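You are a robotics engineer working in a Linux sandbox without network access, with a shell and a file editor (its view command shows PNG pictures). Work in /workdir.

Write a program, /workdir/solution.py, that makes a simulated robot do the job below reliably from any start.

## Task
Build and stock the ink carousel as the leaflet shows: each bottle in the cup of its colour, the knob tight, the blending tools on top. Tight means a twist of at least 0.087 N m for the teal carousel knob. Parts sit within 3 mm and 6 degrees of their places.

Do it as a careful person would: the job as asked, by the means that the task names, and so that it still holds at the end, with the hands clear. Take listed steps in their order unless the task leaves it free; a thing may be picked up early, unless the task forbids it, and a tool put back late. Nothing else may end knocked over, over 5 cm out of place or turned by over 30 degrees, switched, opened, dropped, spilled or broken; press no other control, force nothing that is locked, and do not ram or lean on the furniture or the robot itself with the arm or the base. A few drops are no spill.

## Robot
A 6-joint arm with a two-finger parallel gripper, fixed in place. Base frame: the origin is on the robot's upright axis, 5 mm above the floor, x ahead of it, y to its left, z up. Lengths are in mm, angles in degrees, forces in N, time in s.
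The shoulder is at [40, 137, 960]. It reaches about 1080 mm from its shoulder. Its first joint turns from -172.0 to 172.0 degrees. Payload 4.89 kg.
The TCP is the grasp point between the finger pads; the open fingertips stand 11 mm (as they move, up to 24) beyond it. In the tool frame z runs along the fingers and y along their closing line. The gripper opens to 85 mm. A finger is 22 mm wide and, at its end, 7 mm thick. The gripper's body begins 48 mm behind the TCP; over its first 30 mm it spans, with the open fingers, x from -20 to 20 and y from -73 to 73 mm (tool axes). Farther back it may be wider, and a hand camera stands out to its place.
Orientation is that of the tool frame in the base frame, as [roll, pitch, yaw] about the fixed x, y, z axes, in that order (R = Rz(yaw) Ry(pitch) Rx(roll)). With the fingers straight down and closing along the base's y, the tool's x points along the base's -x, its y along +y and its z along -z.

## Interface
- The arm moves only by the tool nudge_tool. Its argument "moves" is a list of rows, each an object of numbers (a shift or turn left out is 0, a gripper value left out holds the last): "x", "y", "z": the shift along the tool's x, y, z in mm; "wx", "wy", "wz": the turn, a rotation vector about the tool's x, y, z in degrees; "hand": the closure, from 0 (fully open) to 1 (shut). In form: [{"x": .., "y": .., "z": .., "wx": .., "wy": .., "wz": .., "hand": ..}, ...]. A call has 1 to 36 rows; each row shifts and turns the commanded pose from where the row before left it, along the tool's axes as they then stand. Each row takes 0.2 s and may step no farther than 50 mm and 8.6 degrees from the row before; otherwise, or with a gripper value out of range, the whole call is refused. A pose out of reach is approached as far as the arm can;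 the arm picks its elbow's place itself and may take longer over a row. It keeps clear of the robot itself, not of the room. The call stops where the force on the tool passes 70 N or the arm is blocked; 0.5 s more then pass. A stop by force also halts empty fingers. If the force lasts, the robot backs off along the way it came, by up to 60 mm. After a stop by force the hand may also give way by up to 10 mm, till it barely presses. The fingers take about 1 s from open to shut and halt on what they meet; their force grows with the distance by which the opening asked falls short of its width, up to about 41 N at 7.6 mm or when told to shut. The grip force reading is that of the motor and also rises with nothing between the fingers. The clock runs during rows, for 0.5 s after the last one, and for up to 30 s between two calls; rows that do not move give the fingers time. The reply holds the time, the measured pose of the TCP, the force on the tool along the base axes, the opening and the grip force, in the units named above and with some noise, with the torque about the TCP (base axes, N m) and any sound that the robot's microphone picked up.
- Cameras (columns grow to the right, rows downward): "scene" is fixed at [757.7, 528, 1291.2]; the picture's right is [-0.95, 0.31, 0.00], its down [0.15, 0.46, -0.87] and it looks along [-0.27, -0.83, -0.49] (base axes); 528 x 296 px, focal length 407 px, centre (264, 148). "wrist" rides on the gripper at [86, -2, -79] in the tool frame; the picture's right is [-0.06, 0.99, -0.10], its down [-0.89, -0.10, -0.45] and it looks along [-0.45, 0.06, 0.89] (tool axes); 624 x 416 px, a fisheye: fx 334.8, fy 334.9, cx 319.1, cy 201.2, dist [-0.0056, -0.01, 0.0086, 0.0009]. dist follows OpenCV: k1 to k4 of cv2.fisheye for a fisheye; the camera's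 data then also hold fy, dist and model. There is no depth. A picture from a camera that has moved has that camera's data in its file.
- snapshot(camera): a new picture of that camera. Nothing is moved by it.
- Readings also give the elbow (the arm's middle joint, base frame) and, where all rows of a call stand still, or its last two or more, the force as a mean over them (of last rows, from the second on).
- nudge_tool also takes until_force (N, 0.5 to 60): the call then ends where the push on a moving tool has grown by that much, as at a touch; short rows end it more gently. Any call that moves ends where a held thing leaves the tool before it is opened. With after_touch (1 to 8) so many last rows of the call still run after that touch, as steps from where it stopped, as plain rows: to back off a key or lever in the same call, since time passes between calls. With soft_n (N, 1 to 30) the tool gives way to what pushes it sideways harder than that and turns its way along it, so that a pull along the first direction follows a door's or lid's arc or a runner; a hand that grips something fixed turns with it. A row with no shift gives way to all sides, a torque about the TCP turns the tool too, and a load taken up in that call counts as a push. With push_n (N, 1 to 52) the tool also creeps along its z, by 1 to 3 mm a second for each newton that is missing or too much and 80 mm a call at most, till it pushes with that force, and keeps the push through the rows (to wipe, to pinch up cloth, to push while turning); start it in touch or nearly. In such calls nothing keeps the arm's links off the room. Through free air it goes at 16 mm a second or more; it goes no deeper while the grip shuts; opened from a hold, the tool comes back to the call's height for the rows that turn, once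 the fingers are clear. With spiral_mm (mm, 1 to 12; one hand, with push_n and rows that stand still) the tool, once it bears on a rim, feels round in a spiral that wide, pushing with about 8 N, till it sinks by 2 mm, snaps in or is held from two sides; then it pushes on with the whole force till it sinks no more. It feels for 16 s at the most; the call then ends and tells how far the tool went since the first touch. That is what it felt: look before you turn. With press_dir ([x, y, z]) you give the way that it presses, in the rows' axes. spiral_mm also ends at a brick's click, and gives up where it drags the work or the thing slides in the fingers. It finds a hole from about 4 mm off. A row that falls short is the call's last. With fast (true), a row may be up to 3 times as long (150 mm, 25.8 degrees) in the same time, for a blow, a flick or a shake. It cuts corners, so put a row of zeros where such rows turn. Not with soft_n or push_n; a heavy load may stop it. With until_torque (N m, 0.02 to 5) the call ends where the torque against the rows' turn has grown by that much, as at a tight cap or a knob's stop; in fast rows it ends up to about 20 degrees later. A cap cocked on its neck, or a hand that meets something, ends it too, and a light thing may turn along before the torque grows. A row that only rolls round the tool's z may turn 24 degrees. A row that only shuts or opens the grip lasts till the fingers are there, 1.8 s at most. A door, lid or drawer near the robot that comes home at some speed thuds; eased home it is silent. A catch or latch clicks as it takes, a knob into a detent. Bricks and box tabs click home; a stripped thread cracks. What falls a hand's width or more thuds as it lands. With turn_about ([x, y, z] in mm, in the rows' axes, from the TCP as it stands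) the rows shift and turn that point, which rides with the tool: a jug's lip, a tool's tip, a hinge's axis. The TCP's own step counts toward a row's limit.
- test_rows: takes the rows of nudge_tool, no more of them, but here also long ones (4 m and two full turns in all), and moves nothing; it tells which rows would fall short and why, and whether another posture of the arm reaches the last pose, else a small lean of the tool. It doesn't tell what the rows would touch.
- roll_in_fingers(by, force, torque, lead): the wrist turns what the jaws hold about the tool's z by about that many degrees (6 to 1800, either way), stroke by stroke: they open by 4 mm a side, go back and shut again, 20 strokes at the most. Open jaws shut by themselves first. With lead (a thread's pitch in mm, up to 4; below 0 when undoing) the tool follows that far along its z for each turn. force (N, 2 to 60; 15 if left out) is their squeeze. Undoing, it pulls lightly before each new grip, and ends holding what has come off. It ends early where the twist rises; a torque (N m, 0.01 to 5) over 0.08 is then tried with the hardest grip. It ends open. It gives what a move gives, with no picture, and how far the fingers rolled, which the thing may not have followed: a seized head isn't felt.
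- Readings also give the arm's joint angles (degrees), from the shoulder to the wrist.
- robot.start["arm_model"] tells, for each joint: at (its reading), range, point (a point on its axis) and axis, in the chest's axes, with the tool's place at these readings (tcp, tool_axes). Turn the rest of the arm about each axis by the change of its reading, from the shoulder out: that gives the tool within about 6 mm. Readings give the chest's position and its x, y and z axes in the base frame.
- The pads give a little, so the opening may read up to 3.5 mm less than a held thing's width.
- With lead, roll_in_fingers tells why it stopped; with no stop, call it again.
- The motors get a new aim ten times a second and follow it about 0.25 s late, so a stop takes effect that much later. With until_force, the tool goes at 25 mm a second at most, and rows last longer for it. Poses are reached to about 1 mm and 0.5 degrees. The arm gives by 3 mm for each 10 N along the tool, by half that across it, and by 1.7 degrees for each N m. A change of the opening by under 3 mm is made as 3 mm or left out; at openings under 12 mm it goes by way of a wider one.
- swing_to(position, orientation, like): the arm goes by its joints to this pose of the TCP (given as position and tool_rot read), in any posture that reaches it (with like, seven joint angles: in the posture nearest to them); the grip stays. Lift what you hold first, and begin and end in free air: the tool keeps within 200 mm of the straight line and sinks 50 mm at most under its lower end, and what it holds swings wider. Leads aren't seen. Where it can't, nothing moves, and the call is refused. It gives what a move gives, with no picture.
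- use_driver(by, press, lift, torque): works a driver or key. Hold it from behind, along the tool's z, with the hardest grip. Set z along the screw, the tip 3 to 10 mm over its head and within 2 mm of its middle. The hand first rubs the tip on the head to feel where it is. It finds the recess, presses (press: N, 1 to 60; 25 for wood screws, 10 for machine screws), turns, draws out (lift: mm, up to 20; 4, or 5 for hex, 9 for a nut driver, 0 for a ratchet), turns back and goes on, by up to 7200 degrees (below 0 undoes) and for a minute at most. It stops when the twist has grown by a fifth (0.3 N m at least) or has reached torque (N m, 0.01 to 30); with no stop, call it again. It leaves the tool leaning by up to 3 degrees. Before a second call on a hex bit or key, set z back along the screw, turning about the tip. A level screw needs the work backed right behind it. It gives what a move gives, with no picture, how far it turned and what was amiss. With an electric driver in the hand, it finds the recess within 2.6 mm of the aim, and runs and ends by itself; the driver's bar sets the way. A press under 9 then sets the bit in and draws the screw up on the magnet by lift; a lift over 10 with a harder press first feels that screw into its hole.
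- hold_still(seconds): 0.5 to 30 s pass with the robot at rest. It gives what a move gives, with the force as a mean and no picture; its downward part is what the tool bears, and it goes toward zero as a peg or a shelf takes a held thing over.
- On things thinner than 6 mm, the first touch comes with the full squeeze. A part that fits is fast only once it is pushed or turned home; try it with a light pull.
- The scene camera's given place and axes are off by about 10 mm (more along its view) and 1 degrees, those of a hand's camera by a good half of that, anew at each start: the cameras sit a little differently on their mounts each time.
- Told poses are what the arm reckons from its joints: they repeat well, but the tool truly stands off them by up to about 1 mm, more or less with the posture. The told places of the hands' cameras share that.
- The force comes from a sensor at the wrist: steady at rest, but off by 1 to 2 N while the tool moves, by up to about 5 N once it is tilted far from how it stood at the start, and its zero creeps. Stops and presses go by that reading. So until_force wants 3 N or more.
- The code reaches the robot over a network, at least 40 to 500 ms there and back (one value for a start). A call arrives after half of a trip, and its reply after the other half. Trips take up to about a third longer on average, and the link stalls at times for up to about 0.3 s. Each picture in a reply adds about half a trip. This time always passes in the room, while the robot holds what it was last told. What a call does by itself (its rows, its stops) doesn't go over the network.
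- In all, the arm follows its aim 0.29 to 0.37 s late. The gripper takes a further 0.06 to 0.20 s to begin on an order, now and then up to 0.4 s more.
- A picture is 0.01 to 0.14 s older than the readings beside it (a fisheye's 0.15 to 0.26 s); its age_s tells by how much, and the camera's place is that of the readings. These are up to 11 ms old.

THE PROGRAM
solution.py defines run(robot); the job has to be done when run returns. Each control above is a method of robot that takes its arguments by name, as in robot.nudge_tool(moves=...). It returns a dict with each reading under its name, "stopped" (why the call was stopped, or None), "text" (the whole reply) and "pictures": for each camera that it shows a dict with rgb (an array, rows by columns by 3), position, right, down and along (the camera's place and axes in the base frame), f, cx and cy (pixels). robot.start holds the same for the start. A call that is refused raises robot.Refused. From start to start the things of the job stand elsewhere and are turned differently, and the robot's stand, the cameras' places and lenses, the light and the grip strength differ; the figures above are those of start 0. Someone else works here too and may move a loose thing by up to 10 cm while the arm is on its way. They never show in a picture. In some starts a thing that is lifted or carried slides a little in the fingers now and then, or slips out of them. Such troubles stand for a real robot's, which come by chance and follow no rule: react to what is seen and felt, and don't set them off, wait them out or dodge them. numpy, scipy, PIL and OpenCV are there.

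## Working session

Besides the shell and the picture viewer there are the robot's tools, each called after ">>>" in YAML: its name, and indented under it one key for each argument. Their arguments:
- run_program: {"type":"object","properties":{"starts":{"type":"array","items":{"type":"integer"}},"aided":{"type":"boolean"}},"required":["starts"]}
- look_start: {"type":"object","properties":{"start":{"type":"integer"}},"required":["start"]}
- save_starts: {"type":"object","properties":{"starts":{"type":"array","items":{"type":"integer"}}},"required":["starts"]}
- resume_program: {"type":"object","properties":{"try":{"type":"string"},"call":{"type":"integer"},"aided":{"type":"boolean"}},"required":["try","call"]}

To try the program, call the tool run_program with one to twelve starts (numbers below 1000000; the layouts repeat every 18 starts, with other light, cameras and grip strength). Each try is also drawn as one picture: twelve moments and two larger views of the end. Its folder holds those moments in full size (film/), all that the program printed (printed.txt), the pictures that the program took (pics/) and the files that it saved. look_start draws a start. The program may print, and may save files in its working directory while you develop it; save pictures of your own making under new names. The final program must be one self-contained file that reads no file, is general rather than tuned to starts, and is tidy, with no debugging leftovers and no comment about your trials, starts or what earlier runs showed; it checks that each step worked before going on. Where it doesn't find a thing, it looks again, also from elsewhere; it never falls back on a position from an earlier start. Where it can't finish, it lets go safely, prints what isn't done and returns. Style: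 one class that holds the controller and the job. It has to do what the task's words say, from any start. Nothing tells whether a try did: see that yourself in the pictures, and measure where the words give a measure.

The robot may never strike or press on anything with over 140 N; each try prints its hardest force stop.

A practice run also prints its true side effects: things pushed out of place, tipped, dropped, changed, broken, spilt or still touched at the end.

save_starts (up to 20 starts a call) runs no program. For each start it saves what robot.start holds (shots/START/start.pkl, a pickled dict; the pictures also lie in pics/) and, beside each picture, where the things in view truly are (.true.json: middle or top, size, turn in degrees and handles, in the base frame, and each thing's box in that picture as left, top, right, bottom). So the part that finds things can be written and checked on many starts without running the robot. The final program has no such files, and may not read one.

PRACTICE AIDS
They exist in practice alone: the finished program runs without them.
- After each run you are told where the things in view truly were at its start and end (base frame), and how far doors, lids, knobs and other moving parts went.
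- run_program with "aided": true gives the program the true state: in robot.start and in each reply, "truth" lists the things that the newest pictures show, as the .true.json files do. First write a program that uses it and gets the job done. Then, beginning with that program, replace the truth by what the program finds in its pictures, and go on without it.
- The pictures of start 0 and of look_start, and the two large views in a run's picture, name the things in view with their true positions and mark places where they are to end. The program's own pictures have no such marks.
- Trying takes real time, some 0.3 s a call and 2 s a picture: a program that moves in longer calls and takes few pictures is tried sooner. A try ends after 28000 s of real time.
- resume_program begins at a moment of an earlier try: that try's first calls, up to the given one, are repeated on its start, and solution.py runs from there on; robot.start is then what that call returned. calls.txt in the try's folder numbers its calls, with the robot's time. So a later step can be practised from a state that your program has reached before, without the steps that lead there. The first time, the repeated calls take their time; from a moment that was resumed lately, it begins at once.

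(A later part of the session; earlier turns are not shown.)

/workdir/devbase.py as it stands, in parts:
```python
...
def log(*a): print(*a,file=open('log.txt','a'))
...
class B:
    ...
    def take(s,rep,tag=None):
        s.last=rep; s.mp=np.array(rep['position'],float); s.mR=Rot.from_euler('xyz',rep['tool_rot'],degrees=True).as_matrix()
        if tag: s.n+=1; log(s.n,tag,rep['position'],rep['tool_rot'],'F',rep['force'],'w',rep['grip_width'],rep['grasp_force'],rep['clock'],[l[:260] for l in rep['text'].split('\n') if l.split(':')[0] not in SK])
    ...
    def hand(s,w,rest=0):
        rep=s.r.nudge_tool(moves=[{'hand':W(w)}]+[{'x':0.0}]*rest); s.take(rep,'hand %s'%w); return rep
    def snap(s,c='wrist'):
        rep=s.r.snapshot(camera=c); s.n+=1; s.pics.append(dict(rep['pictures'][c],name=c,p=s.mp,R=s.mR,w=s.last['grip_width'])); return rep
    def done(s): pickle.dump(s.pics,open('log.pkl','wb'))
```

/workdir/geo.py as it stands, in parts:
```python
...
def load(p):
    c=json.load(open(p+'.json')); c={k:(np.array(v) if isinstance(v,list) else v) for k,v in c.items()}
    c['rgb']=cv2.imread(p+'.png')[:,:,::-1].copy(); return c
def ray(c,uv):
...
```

```bash
cd /workdir && cut -c1-250 runs/015_start0/log.txt | head -34; grep -B1 -A1 -E "bottom at (91|66|52|46)" runs/014_start0/log.txt | cut -c1-150; grep -n "TRUTH" runs/014_start0/log.txt | sed -n 3,4p | cut -c1-250
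```

```text
zero ([0.0, -0.02, -0.01, -0.01, -0.02, 0.0, -0.01, -0.01], [-0.2, -0.2, 0.4], -19.9, [(66.0, [524.0, -291.0, 816.0]), (-110.0, [523.0, -292.0, 873.0])])
open ([-0.02, -0.03, -0.03], [-0.6, 0.1, 0.1], 80.2, [(66.0, [524.0, -291.0, 816.0]), (-110.0, [523.0, -292.0, 873.0])])
1 hand 10 [523.7, -291.5, 918.3] [-179.7, -0.3, 80.1] F [0.9, -0.2, 0.6] w 25.9 40.8 729.8 ['mean force: [0.47, -0.05, 0.48]']
shut ([-0.03, -0.03, -0.04], [1.0, 0.0, 0.8], 80.1, [(66.0, [524.0, -291.0, 816.0]), (-110.0, [523.0, -292.0, 873.0])])
2 turn [523.6, -291.8, 917.9] [179.9, -0.1, -41.7] F [3.5, 2.5, 0.2] w 25.9 40.5 739.8 ['out of reach, approached as far as the arm can: row 16 (row 16: joint 6 at its end (1 is at the shoulder); short by 1.0 mm and 6.0 degrees)']
([0.0, -0.01, -0.02], [3.1, 2.1, -0.1], -41.8, [(66.0, [523.0, -291.0, 816.0]), (-110.0, [523.0, -292.0, 873.0])])
3 hand 38 [523.7, -291.7, 917.8] [-180.0, 0.0, -41.8] F [-0.8, 0.6, 0.2] w 37.9 0.0 745.5 ['mean force: [-0.54, 0.6, 0.24]']
open ([-0.02, -0.01, -0.02], [-0.7, -0.3, 0.0], 158.0, [(66.0, [523.0, -291.0, 816.0]), (-110.0, [523.0, -292.0, 873.0])])
4 hand 10 [523.0, -291.5, 917.9] [179.4, -0.2, 158.0] F [1.0, 1.8, 0.5] w 25.7 40.6 754.2 ['mean force: [0.67, 1.45, 0.53]']
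shut ([-0.02, -0.02, -0.01], [1.1, 1.9, 0.9], 158.0, [(66.0, [523.0, -291.0, 816.0]), (-110.0, [523.0, -292.0, 873.0])])
5 turn [522.7, -292.5, 917.3] [179.7, 0.2, -42.0] F [2.7, -1.5, -1.9] w 25.7 40.8 764.8 []
([-0.02, -0.02, 0.0], [0.7, 0.1, -2.5], -42.0, [(67.0, [522.0, -292.0, 816.0]), (-109.0, [522.0, -292.0, 873.0])])
6 hand 38 [522.3, -292.5, 917.4] [-179.8, 0.4, -42.0] F [-0.4, -0.6, 0.0] w 37.7 0.0 771.0 ['mean force: [-0.14, -0.21, -0.34]']
open ([0.0, -0.01, -0.01], [-0.2, 0.0, 0.2], 158.2, [(67.0, [522.0, -292.0, 816.0]), (-109.0, [522.0, -292.0, 873.0])])
7 hand 10 [522.3, -292.2, 917.6] [179.8, -0.3, 158.2] F [-0.4, -0.1, 0.7] w 26.4 40.7 779.8 ['mean force: [-0.5, -0.2, 0.58]']
shut ([0.01, 0.01, 0.0], [-0.4, -0.5, 0.6], 158.2, [(67.0, [522.0, -292.0, 816.0]), (-109.0, [522.0, -292.0, 873.0])])
8 turn [522.5, -292.2, 917.0] [-180.0, 0.1, -41.8] F [-0.6, -0.2, -1.5] w 26.4 40.9 790.4 []
([0.01, 0.0, 0.01], [-0.6, 0.0, -2.0], -41.8, [(67.0, [522.0, -292.0, 816.0]), (-109.0, [522.0, -292.0, 873.0])])
9 hand 38 [522.4, -292.2, 917.8] [-179.5, 0.4, -41.8] F [-1.0, 0.1, 0.4] w 37.9 0.1 796.8 ['mean force: [-0.64, 0.25, -0.27]']
open ([-0.01, -0.01, -0.01], [-0.8, 0.0, 0.6], 158.1, [(67.0, [522.0, -292.0, 816.0]), (-109.0, [522.0, -292.0, 873.0])])
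10 hand 10 [522.5, -292.4, 918.0] [179.4, -0.4, 158.1] F [-0.5, 0.2, 0.6] w 26.4 40.7 805.6 ['mean force: [-0.43, 0.19, 0.8]']
shut ([-0.02, -0.02, -0.03], [-0.3, 0.1, 1.0], 158.1, [(67.0, [522.0, -292.0, 816.0]), (-109.0, [522.0, -292.0, 873.0])])
11 turn [522.4, -292.0, 917.4] [179.6, 0.1, -41.9] F [-0.4, 0.9, 0.6] w 25.9 40.8 815.4 []
([-0.01, 0.0, 0.0], [-0.7, 0.4, 0.7], -41.8, [(67.0, [522.0, -292.0, 816.0]), (-109.0, [522.0, -292.0, 873.0])])
12 hand 38 [522.3, -292.2, 917.3] [-179.5, 0.4, -41.8] F [-0.9, 0.2, 0.2] w 37.9 0.0 820.7 ['mean force: [-0.83, 0.01, 0.19]']
open ([-0.01, -0.02, -0.02], [-0.6, 0.3, 0.4], 158.2, [(67.0, [522.0, -292.0, 816.0]), (-109.0, [522.0, -292.0, 873.0])])
13 hand 10 [522.5, -292.3, 917.9] [179.5, -0.4, 158.2] F [-0.3, 1.1, 0.5] w 25.7 40.7 829.6 ['mean force: [-0.43, 0.9, 0.52]']
shut ([-0.03, -0.02, -0.02], [-0.1, 1.2, 0.6], 158.2, [(67.0, [522.0, -292.0, 816.0]), (-109.0, [522.0, -292.0, 873.0])])
14 turn [522.3, -292.2, 917.3] [179.6, 0.4, -41.8] F [0.4, 0.3, 0.0] w 25.7 40.4 841.4 []
([-0.02, -0.02, -0.02], [0.3, 0.1, -0.4], -41.8, [(67.0, [522.0, -292.0, 816.0]), (-109.0, [522.0, -292.0, 873.0])])
15 hand 38 [522.3, -292.2, 918.2] [-179.8, 0.6, -41.8] F [-0.5, -0.1, 0.3] w 37.7 0.1 847.8 ['mean force: [-0.23, -0.12, -0.33]']
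0 ([-0.01, -0.03, -0.02], [-0.4, -0.2, 0.5], -42.3, [(67.0, [522.0, -292.0, 816.0]), (-109.0, [522.0, -292.0, 873.0])])
1 ([-0.02, -0.02, -0.02], [-0.5, 0.2, 0.5], -42.3, [(67.0, [522.0, -292.0, 816.0]), (-109.0, [522.0, -292.0, 873.0])])
2 ([-0.03, -0.04, -0.04], [0.0, 0.1, 0.8], -42.8, [(67.0, [522.0, -292.0, 816.0]), (-109.0, [522.0, -292.0, 873.0])])
49 go [ 519.1 -285.8  793.9] [520.6, -286.3, 865.0] [179.9, 37.9, 124.9] F [0.1, -1.2, -1.7] w 24.5 40.6 88.7 ["stopped in row 21: the force on the to
bottom at 91.20000000000005
50 go [ 519.1 -285.8  793.9] [520.5, -286.2, 840.4] [179.9, 38.0, 124.9] F [0.5, -1.4, -1.3] w 24.5 40.9 91.3 ["stopped in row 9: the force on the too
bottom at 66.60000000000002
51 go [ 519.1 -285.8  793.9] [520.6, -286.3, 826.5] [179.9, 37.9, 124.9] F [0.7, -0.9, -1.6] w 24.5 41.0 93.5 ["stopped in row 6: the force on the too
bottom at 52.700000000000045
52 go [ 519.1 -285.8  793.9] [520.7, -286.3, 820.2] [179.9, 37.9, 124.9] F [0.8, -1.4, -1.9] w 24.5 40.5 95.2 ["stopped in row 4: the force on the too
bottom at 46.40000000000009
53 hand 44 [520.9, -285.2, 820.2] [179.9, 38.0, 124.9] F [1.3, -1.0, -0.5] w 44.4 0.2 97.0 ['mean force: [0.87, -1.04, -0.99]']
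48:   TRUTH [('carousel foo', [524.0, -292.0, 816.0], 66.0, 0), ('large carous', [524.0, -292.0, 920.0], -137.0, 0), ('small carous', [365.0, -500.0, 748.0], -110.0, 0)]
60:   TRUTH [('carousel foo', [524.0, -292.0, 816.0], 66.0, 0), ('large carous', [524.0, -292.0, 775.0], -135.0, 0), ('small carous', [365.0, -500.0, 748.0], -110.0, 0)]
```

```bash
cd /workdir && cat devbase.py > solution.py; cat >> solution.py <<'EOF'
def run(robot):
    b=B(robot)
    def yaw(rep): return [(t['yaw'],t['centre']) for t in rep.get('truth',[]) if 'foot' in t['name'] or 'small' in t['name']]
    def tq(n=3):
        T=[robot.nudge_tool(moves=[{'x':0.0}]) for i in range(n)]
        return [t['torque'][2] for t in T],T[-1]['force'],T[-1]['tool_rot'][2],yaw(T[-1])
    log('zero',tq(8))
    for stroke in range(12):
        robot.nudge_tool(moves=[{'wz':-20.0}]*(8 if stroke==0 else 8))
        b.hand(10,1); z=tq()
        rep=robot.nudge_tool(moves=[{'wz':8.0,'z':8*1.25/360}]*20,until_torque=0.05); b.take(rep,'turn'); log('shut',z); log(tq())
        if rep['stopped']: break
        b.hand(38,1)
    else: return
    for i in range(14):
        rep=robot.nudge_tool(moves=[{'wz':2.0}]); log(i,rep['torque'][2],tq())
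    b.snap()
    rep=robot.nudge_tool(moves=[{'x':0.0}]*5,push_n=10); log('push',tq())
    for i in range(8):
        rep=robot.nudge_tool(moves=[{'wz':2.0}]); log(i,rep['torque'][2],tq())
    for i in range(14):
        rep=robot.nudge_tool(moves=[{'wz':-2.0}]); log('undo',i,rep['torque'][2],tq())
    b.hand(38,1)
    b.done()
EOF
```

```text
(no output)
```

>>> resume_program:
  try: "014_start0"
  call: 362
  aided: true

```text
start 0: the program ran to its end; ended at 1079 s after 247 calls; force stops 0; side effects: the hand isn't clear of cr foot; picture: runs/016_start0/film.png
truly, at the start (base frame, mm): carousel foot middle [524.0, -292.0, 816.0], turned 66.0 degrees; large carousel tray middle [286.0, -641.0, 752.0], turned -137.0 degrees; black spacer tube middle [636.0, -100.0, 764.0], turned -161.0 degrees; small carousel tray middle [365.0, -500.0, 748.0], turned -110.0 degrees; brass glide ring middle [635.0, -207.0, 739.0], turned -93.0 degrees; brass glide ring middle [396.0, -308.0, 739.0], turned -24.0 degrees; sealed red ink bottle middle [701.0, -134.0, 769.0], turned 41.0 degrees; sealed orange ink bottle middle [666.0, -47.0, 769.0], turned 0.0 degrees; sealed yellow ink bottle middle [468.0, -185.0, 769.0], turned 106.0 degrees; sealed green ink bottle middle [429.0, -826.0, 769.0], turned -140.0 degrees; sealed teal ink bottle middle [852.0, -212.0, 769.0], turned 62.0 degrees; sealed blue ink bottle middle [662.0, -294.0, 769.0], turned 109.0 degrees; sealed purple ink bottle middle [553.0, -52.0, 769.0], turned -92.0 degrees; sealed pink ink bottle middle [484.0, -92.0, 769.0], turned 34.0 degrees; sealed brown ink bottle middle [432.0, -666.0, 769.0], turned 32.0 degrees; sealed grey ink bottle middle [615.0, 27.0, 769.0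], turned 164.0 degrees
truly, at the end (base frame, mm): carousel foot middle [524.0, -292.0, 816.0], turned 42.0 degrees; large carousel tray middle [524.0, -292.0, 775.0], turned -160.0 degrees; black spacer tube middle [524.0, -292.0, 822.0], turned 177.0 degrees; small carousel tray middle [524.0, -292.0, 873.0], turned -132.0 degrees; sealed red ink bottle middle [502.0, -234.0, 797.0], turned 11.0 degrees; sealed orange ink bottle middle [472.0, -258.0, 797.0], turned 7.0 degrees; sealed yellow ink bottle middle [462.0, -295.0, 797.0], turned 149.0 degrees; sealed green ink bottle middle [475.0, -330.0, 797.0], turned -37.0 degrees; sealed blue ink bottle middle [545.0, -351.0, 797.0], turned -106.0 degrees; sealed purple ink bottle middle [576.0, -328.0, 797.0], turned 99.0 degrees; sealed pink ink bottle middle [586.0, -290.0, 797.0], turned -102.0 degrees; sealed brown ink bottle middle [572.0, -253.0, 797.0], turned -69.0 degrees; sealed grey ink bottle middle [541.0, -232.0, 797.0], turned 92.0 degrees; wooden blending tool middle [647.0, -367.0, 771.0], turned 75.0 degrees; wooden blending tool middle [572.0, -479.0, 771.0], turned 105.0 degrees; wooden blending tool middle [537.0, -604.0, 771.0], turned 9.0 degrees
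```

```bash
cd /workdir && cut -c1-230 runs/016_start0/log.txt | tail -43 | sed 's/\[52[34].0, -29[12].0, 8[17][63].0\]//g'
```

```text
24 hand 38 [523.3, -291.2, 917.3] [-179.9, 0.3, -19.8] F [-0.7, 0.0, 1.0] w 37.9 0.1 878.6 ['mean force: [-0.65, -0.28, 0.83]']
25 hand 10 [523.3, -291.3, 918.1] [180.0, -0.5, 140.3] F [-0.7, -0.1, 0.8] w 25.7 40.6 883.1 ['mean force: [-0.87, -0.04, 0.57]']
26 turn [523.0, -291.4, 917.9] [-179.9, -0.4, 66.9] F [-0.6, 0.0, 0.4] w 25.7 41.1 889.8 ['stopped in row 11: the torque grew by the amount asked; the commanded pose is now the measured one']
shut ([0.0, 0.0, 0.0], [-0.9, -0.1, 0.6], 140.3, [(66.0, ), (-109.0, )])
([0.04, 0.03, 0.05], [-0.3, -0.3, 0.5], 67.2, [(66.0, ), (-109.0, )])
0 0.07 ([0.06, 0.05, 0.05], [-0.7, -0.6, 0.7], 65.3, [(66.0, ), (-109.0, )])
1 0.07 ([0.05, 0.05, 0.05], [-1.2, -1.1, 0.9], 63.2, [(66.0, ), (-109.0, )])
2 0.05 ([0.06, 0.06, 0.05], [-0.9, -0.3, 1.0], 61.3, [(66.0, ), (-109.0, )])
3 0.09 ([0.07, 0.08, 0.07], [-0.6, -0.4, 0.3], 59.2, [(66.0, ), (-109.0, )])
4 0.08 ([0.07, 0.07, 0.06], [-0.7, -0.7, 0.1], 57.3, [(66.0, ), (-109.0, )])
5 0.3 ([0.3, 0.3, 0.24], [-0.3, -0.2, 0.6], 55.4, [(66.0, ), (-109.0, )])
6 0.5 ([0.44, 0.35, 0.26], [-0.2, 0.7, 0.8], 53.5, [(65.0, ), (-111.0, )])
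7 0.5 ([0.47, 0.46, 0.37], [-1.4, -0.8, 0.3], 51.6, [(63.0, ), (-112.0, )])
8 0.47 ([0.44, 0.44, 0.4], [-0.7, 0.1, 0.5], 49.7, [(62.0, ), (-114.0, )])
9 0.47 ([0.37, 0.24, 0.24], [-0.2, -0.2, 0.7], 47.5, [(60.0, ), (-115.0, )])
10 0.48 ([0.49, 0.43, 0.41], [0.8, 1.0, 0.8], 45.7, [(58.0, ), (-117.0, )])
11 0.45 ([0.35, 0.29, 0.18], [0.1, 0.4, 0.7], 43.5, [(57.0, ), (-119.0, )])
12 0.45 ([0.31, 0.33, 0.27], [2.7, -1.3, 0.8], 41.5, [(55.0, ), (-120.0, )])
13 0.42 ([0.27, 0.21, 0.2], [-2.7, -0.2, 0.9], 39.4, [(54.0, ), (-121.0, )])
push ([0.15, 0.13, 0.13], [-3.0, 1.0, 9.7], 39.3, [(54.0, ), (-121.0, )])
0 0.72 ([0.62, 0.5, 0.44], [-2.5, 1.4, 9.5], 37.9, [(53.0, ), (-122.0, )])
1 0.76 ([0.7, 0.68, 0.62], [-1.6, 1.0, 10.0], 36.5, [(52.0, ), (-123.0, )])
2 0.78 ([0.73, 0.71, 0.66], [0.4, 0.3, 9.3], 34.3, [(50.0, ), (-125.0, )])
3 0.75 ([0.72, 0.7, 0.76], [0.2, -0.2, 9.3], 32.5, [(48.0, ), (-126.0, )])
4 0.75 ([0.74, 0.72, 0.66], [0.0, 0.6, 9.0], 30.4, [(47.0, ), (-128.0, )])
5 0.76 ([0.7, 0.56, 0.48], [-0.6, 1.1, 9.2], 28.0, [(45.0, ), (-129.0, )])
6 0.72 ([0.68, 0.65, 0.62], [-1.1, 0.8, 9.0], 26.3, [(43.0, ), (-130.0, )])
7 0.75 ([0.7, 0.65, 0.61], [-0.5, 0.6, 9.4], 24.4, [(42.0, ), (-132.0, )])
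undo 0 -0.05 ([-0.01, 0.03, 0.04], [-0.3, 0.6, 9.4], 25.0, [(42.0, ), (-132.0, )])
undo 1 -0.13 ([-0.06, -0.03, 0.01], [0.1, 0.3, 9.6], 27.1, [(42.0, ), (-132.0, )])
undo 2 -0.12 ([-0.07, 0.0, 0.04], [0.7, 0.6, 8.8], 28.8, [(42.0, ), (-132.0, )])
undo 3 -0.12 ([-0.06, 0.0, 0.04], [-0.1, 0.8, 9.4], 31.1, [(42.0, ), (-132.0, )])
undo 4 -0.09 ([-0.04, 0.01, 0.07], [-0.2, 0.9, 9.1], 33.0, [(42.0, ), (-132.0, )])
undo 5 -0.1 ([-0.03, 0.04, 0.09], [0.2, 1.1, 9.3], 35.2, [(42.0, ), (-132.0, )])
undo 6 -0.09 ([-0.09, 0.07, 0.06], [-0.9, -2.3, 9.3], 37.3, [(42.0, ), (-132.0, )])
undo 7 -0.09 ([-0.08, -0.08, -0.07], [0.3, 0.4, 9.2], 38.7, [(42.0, ), (-132.0, )])
undo 8 -0.12 ([-0.1, -0.09, -0.09], [-0.3, -2.3, 9.2], 40.8, [(42.0, ), (-132.0, )])
undo 9 -0.07 ([-0.07, -0.06, -0.06], [-0.3, 0.1, 9.2], 42.8, [(42.0, ), (-132.0, )])
undo 10 -0.06 ([-0.05, -0.08, -0.07], [-0.5, 0.5, 9.2], 44.7, [(42.0, ), (-132.0, )])
undo 11 -0.07 ([-0.07, -0.07, -0.06], [0.1, 0.2, 9.5], 46.9, [(42.0, ), (-132.0, )])
undo 12 -0.04 ([0.03, 0.03, 0.02], [-0.6, 0.7, 8.9], 49.1, [(42.0, ), (-132.0, )])
undo 13 -0.05 ([-0.01, 0.0, 0.0], [-0.8, -1.8, 8.4], 50.9, [(42.0, ), (-132.0, )])
28 hand 38 [523.6, -292.1, 917.3] [179.3, 0.0, 50.9] F [-0.5, -0.7, 0.4] w 37.7 0.1 1078.9 ['mean force: [-0.51, -0.68, 0.55]']
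```

```bash
cd /workdir
cat > c1.py <<'EOF'
import numpy as np, cv2, pickle, glob, time, sys
from scipy.spatial.transform import Rotation as Rot
from scipy.optimize import least_squares
from geo import ray
np.set_printoptions(suppress=True,precision=2,linewidth=200)
def data(k):
    d='runs/%s_start%d/'%('007' if k<12 else '008',k)
    return pickle.load(open(d+'log.pkl','rb')),pickle.load(open(d+'truth.pkl','rb'))
def calib(L):
    sift=cv2.SIFT_create(1200,contrastThreshold=0.02,enable_precise_upscale=True)
    F=[]
    for c in L:
        kp,de=sift.detectAndCompute(cv2.cvtColor(c['rgb'],cv2.COLOR_RGB2GRAY),None)
        A=np.array([c['right'],c['down'],c['along']]).T
        F.append((ray(c,np.array([k.pt for k in kp]))@A,de,A,np.array(c['position']),np.array([k.size for k in kp])))
    I=[];J=[];a=[];b=[]
    for i in range(len(L)):
        for j in range(i):
            if not 40<np.linalg.norm(F[i][3]-F[j][3])<500: continue
            for m,n in cv2.BFMatcher().knnMatch(F[i][1],F[j][1],k=2):
                if m.distance<0.7*n.distance and F[i][4][m.queryIdx]<8 and F[i][0][m.queryIdx]@F[j][0][m.trainIdx]<0.9999:
                    I.append(i);J.append(j);a.append(F[i][0][m.queryIdx]);b.append(F[j][0][m.trainIdx])
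    I,J,a,b=map(np.array,(I,J,a,b)); A=np.array([f[2] for f in F]); C=np.array([f[3] for f in F])
    def res(x,k):
        A2=A@Rot.from_rotvec(x[3:],degrees=True).as_matrix(); C2=C+A@x[:3]
        u=np.einsum('nij,nj->ni',A2[I[k]],a[k]); v=np.einsum('nij,nj->ni',A2[J[k]],b[k]); t=C2[I[k]]-C2[J[k]]
        tu,tv=np.cross(t,u),np.cross(t,v)
        return 335*(tu*v).sum(1)/np.sqrt((tu**2).sum(1)+(tv**2).sum(1))
    x=np.zeros(6); al=np.ones(len(I),bool)
    for th in (15,5,2,1.2):
        k=abs(res(x,al))<th
        r=least_squares(res,x,args=(k,),loss='cauchy',f_scale=th/4); x=r.x
    return x,k.sum(),len(k),np.median(abs(r.fun)),0.3*np.sqrt(np.diag(np.linalg.inv(r.jac.T@r.jac)))
if __name__=='__main__':
    print(np.load('cal0.npy'))
    for k in range(18):
        L,T=data(k); t=time.time(); print(k,*calib(L),round(time.time()-t,1)); print('   ',*calib(L[:11]))
EOF
python c1.py
```

```text
[-5.29  1.04 -5.08  0.01 -0.4  -0.53]
0 [-4.92  1.37 -2.75  0.16 -0.44 -0.58] 1272 3073 0.16434915916492582 [0.09 0.31 0.2  0.02 0.01 0.01] 1.4
    [-3.96 -2.84  1.    0.1  -0.44 -0.66] 1120 2134 0.1504669294506467 [0.55 1.31 1.1  0.04 0.02 0.03]
1 [2.44 7.62 5.26 0.62 0.26 0.45] 1060 2142 0.20153908840569335 [0.23 0.31 0.21 0.02 0.02 0.01] 1.0
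    [ 5.25  0.91 11.68  0.55  0.26  0.36] 846 1488 0.18873246302643232 [0.88 1.24 1.15 0.04 0.02 0.05]
2 [-3.28  7.85  6.18 -0.08 -0.9   0.29] 1707 3447 0.24964210327119596 [0.06 0.19 0.4  0.02 0.02 0.01] 1.3
    [-6.54 21.35 -4.45  0.19 -1.01  0.47] 1596 2730 0.2168233714546948 [0.59 1.42 1.21 0.03 0.02 0.03]
3 [ 5.57  0.65 -5.75 -0.32  0.18  0.41] 1553 2572 0.12269810021359592 [0.24 0.21 0.43 0.03 0.02 0.02] 1.0
    [ 4.27  1.44 -6.6  -0.27  0.17  0.49] 1412 2008 0.11471120322497222 [0.71 1.76 1.94 0.04 0.02 0.05]
4 [ -3.34   4.16 -11.49   0.13   0.32  -0.44] 1047 3130 0.18717172890370345 [0.36 0.4  0.29 0.03 0.02 0.02] 1.5
    [ -2.44   3.26 -10.12   0.14   0.31  -0.47] 827 1942 0.18390816096020188 [0.73 1.73 1.44 0.05 0.02 0.04]
5 [ 3.57  5.93  3.59  0.37 -0.56  0.27] 1295 3348 0.16901872457659622 [0.14 0.25 0.22 0.02 0.01 0.01] 1.5
    [ 4.09  3.04  5.24  0.28 -0.56  0.24] 1089 2147 0.1734552221256396 [0.6  1.09 0.9  0.03 0.02 0.03]
6 [ 5.4   0.62  0.9   0.24  0.52 -0.44] 2045 3952 0.16493239005785046 [0.19 0.2  0.25 0.02 0.01 0.01] 1.5
    [ 5.8  -5.21  3.62  0.07  0.57 -0.51] 1556 2629 0.14576534324156912 [0.61 1.   0.86 0.03 0.02 0.03]
7 [-1.67 -5.17 -0.86 -0.43  0.32  0.45] 1027 2538 0.2958647483842686 [0.2  0.52 0.33 0.03 0.02 0.02] 1.3
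    [-2.32 -6.79  0.7  -0.47  0.32  0.48] 944 1893 0.27967099830810294 [0.52 1.59 1.42 0.06 0.02 0.03]
8 [ 1.34  4.53  9.77  0.04 -0.13 -0.07] 1167 2838 0.15870890076264751 [0.12 0.23 0.21 0.02 0.02 0.01] 1.2
    [ 1.07 -0.91 14.59 -0.02 -0.13 -0.06] 987 2075 0.14607371103613248 [0.66 1.55 1.34 0.04 0.02 0.03]
9 [-0.38  2.41 -4.82 -0.43 -0.3  -0.25] 1174 3087 0.1631487881334836 [0.12 0.23 0.22 0.02 0.01 0.01] 1.0
    [ 2.65  7.2  -8.76 -0.27 -0.28 -0.44] 871 1909 0.1374994457955322 [0.53 1.35 1.57 0.03 0.02 0.04]
10 [-1.31  1.25  0.82  0.24 -0.57 -0.16] 1278 3321 0.17490365686191167 [0.14 0.2  0.18 0.02 0.01 0.01] 1.2
    [-1.21  3.85  0.38  0.36 -0.59 -0.17] 1070 2158 0.17088466139426545 [0.64 1.52 1.23 0.04 0.02 0.03]
11 [-0.89 -2.8  -6.88  0.11  0.86 -0.31] 1032 2846 0.16727992211551596 [0.2  0.25 0.27 0.02 0.02 0.01] 1.1
    [ 1.15 -5.59 -3.86  0.13  0.89 -0.43] 840 1949 0.1544960960988696 [0.75 1.49 1.28 0.04 0.02 0.04]
12 [ 0.54  5.59 -0.27 -0.22 -0.04  0.31] 1579 3277 0.1571615981440999 [0.34 0.4  0.46 0.02 0.01 0.02] 1.3
    [ 1.17  5.56  1.01 -0.17 -0.05  0.28] 1432 2450 0.13897352722878709 [0.38 0.56 0.68 0.02 0.01 0.02]
13 [ 2.36 -0.82 -4.89  0.08  0.41  0.05] 1268 2973 0.20848058257995053 [0.39 0.37 0.35 0.03 0.01 0.02] 1.0
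    [  2.47   9.2  -17.32   0.15   0.37   0.12] 990 2090 0.194059866319871 [0.75 1.57 1.79 0.04 0.02 0.04]
14 [ 5.32  1.59 -2.81  0.49 -0.1   0.6 ] 1724 3327 0.17155030426065504 [0.28 0.28 0.19 0.02 0.01 0.01] 1.3
    [ 6.78  0.86 -0.57  0.55 -0.1   0.51] 1481 2476 0.16946147744366258 [0.6  0.93 0.81 0.04 0.01 0.03]
15 [ 1.25  2.91 10.37 -0.36 -0.68  0.14] 1394 2988 0.15293402888093421 [0.18 0.25 0.2  0.02 0.01 0.02] 1.1
    [ 0.82  3.14 12.06 -0.3  -0.68  0.15] 1194 2213 0.14271630767007243 [0.71 0.99 1.11 0.03 0.01 0.04]
16 [-0.2   9.29  9.9   0.03 -0.05 -0.71] 1213 2541 0.2268654687389276 [0.08 0.19 0.2  0.02 0.02 0.01] 1.1
    [ 0.81 14.59  6.5   0.21 -0.01 -0.76] 951 1700 0.23226199429558456 [0.86 1.6  1.35 0.05 0.02 0.05]
17 [-3.91 -2.24  7.6  -0.22  0.54 -0.06] 1575 3280 0.1661347134315655 [0.2  0.21 0.16 0.02 0.01 0.01] 1.3
    [-4.26 -0.35  5.07 -0.2   0.51 -0.02] 1277 2228 0.15646272445108272 [0.27 0.42 0.56 0.02 0.01 0.02]
```

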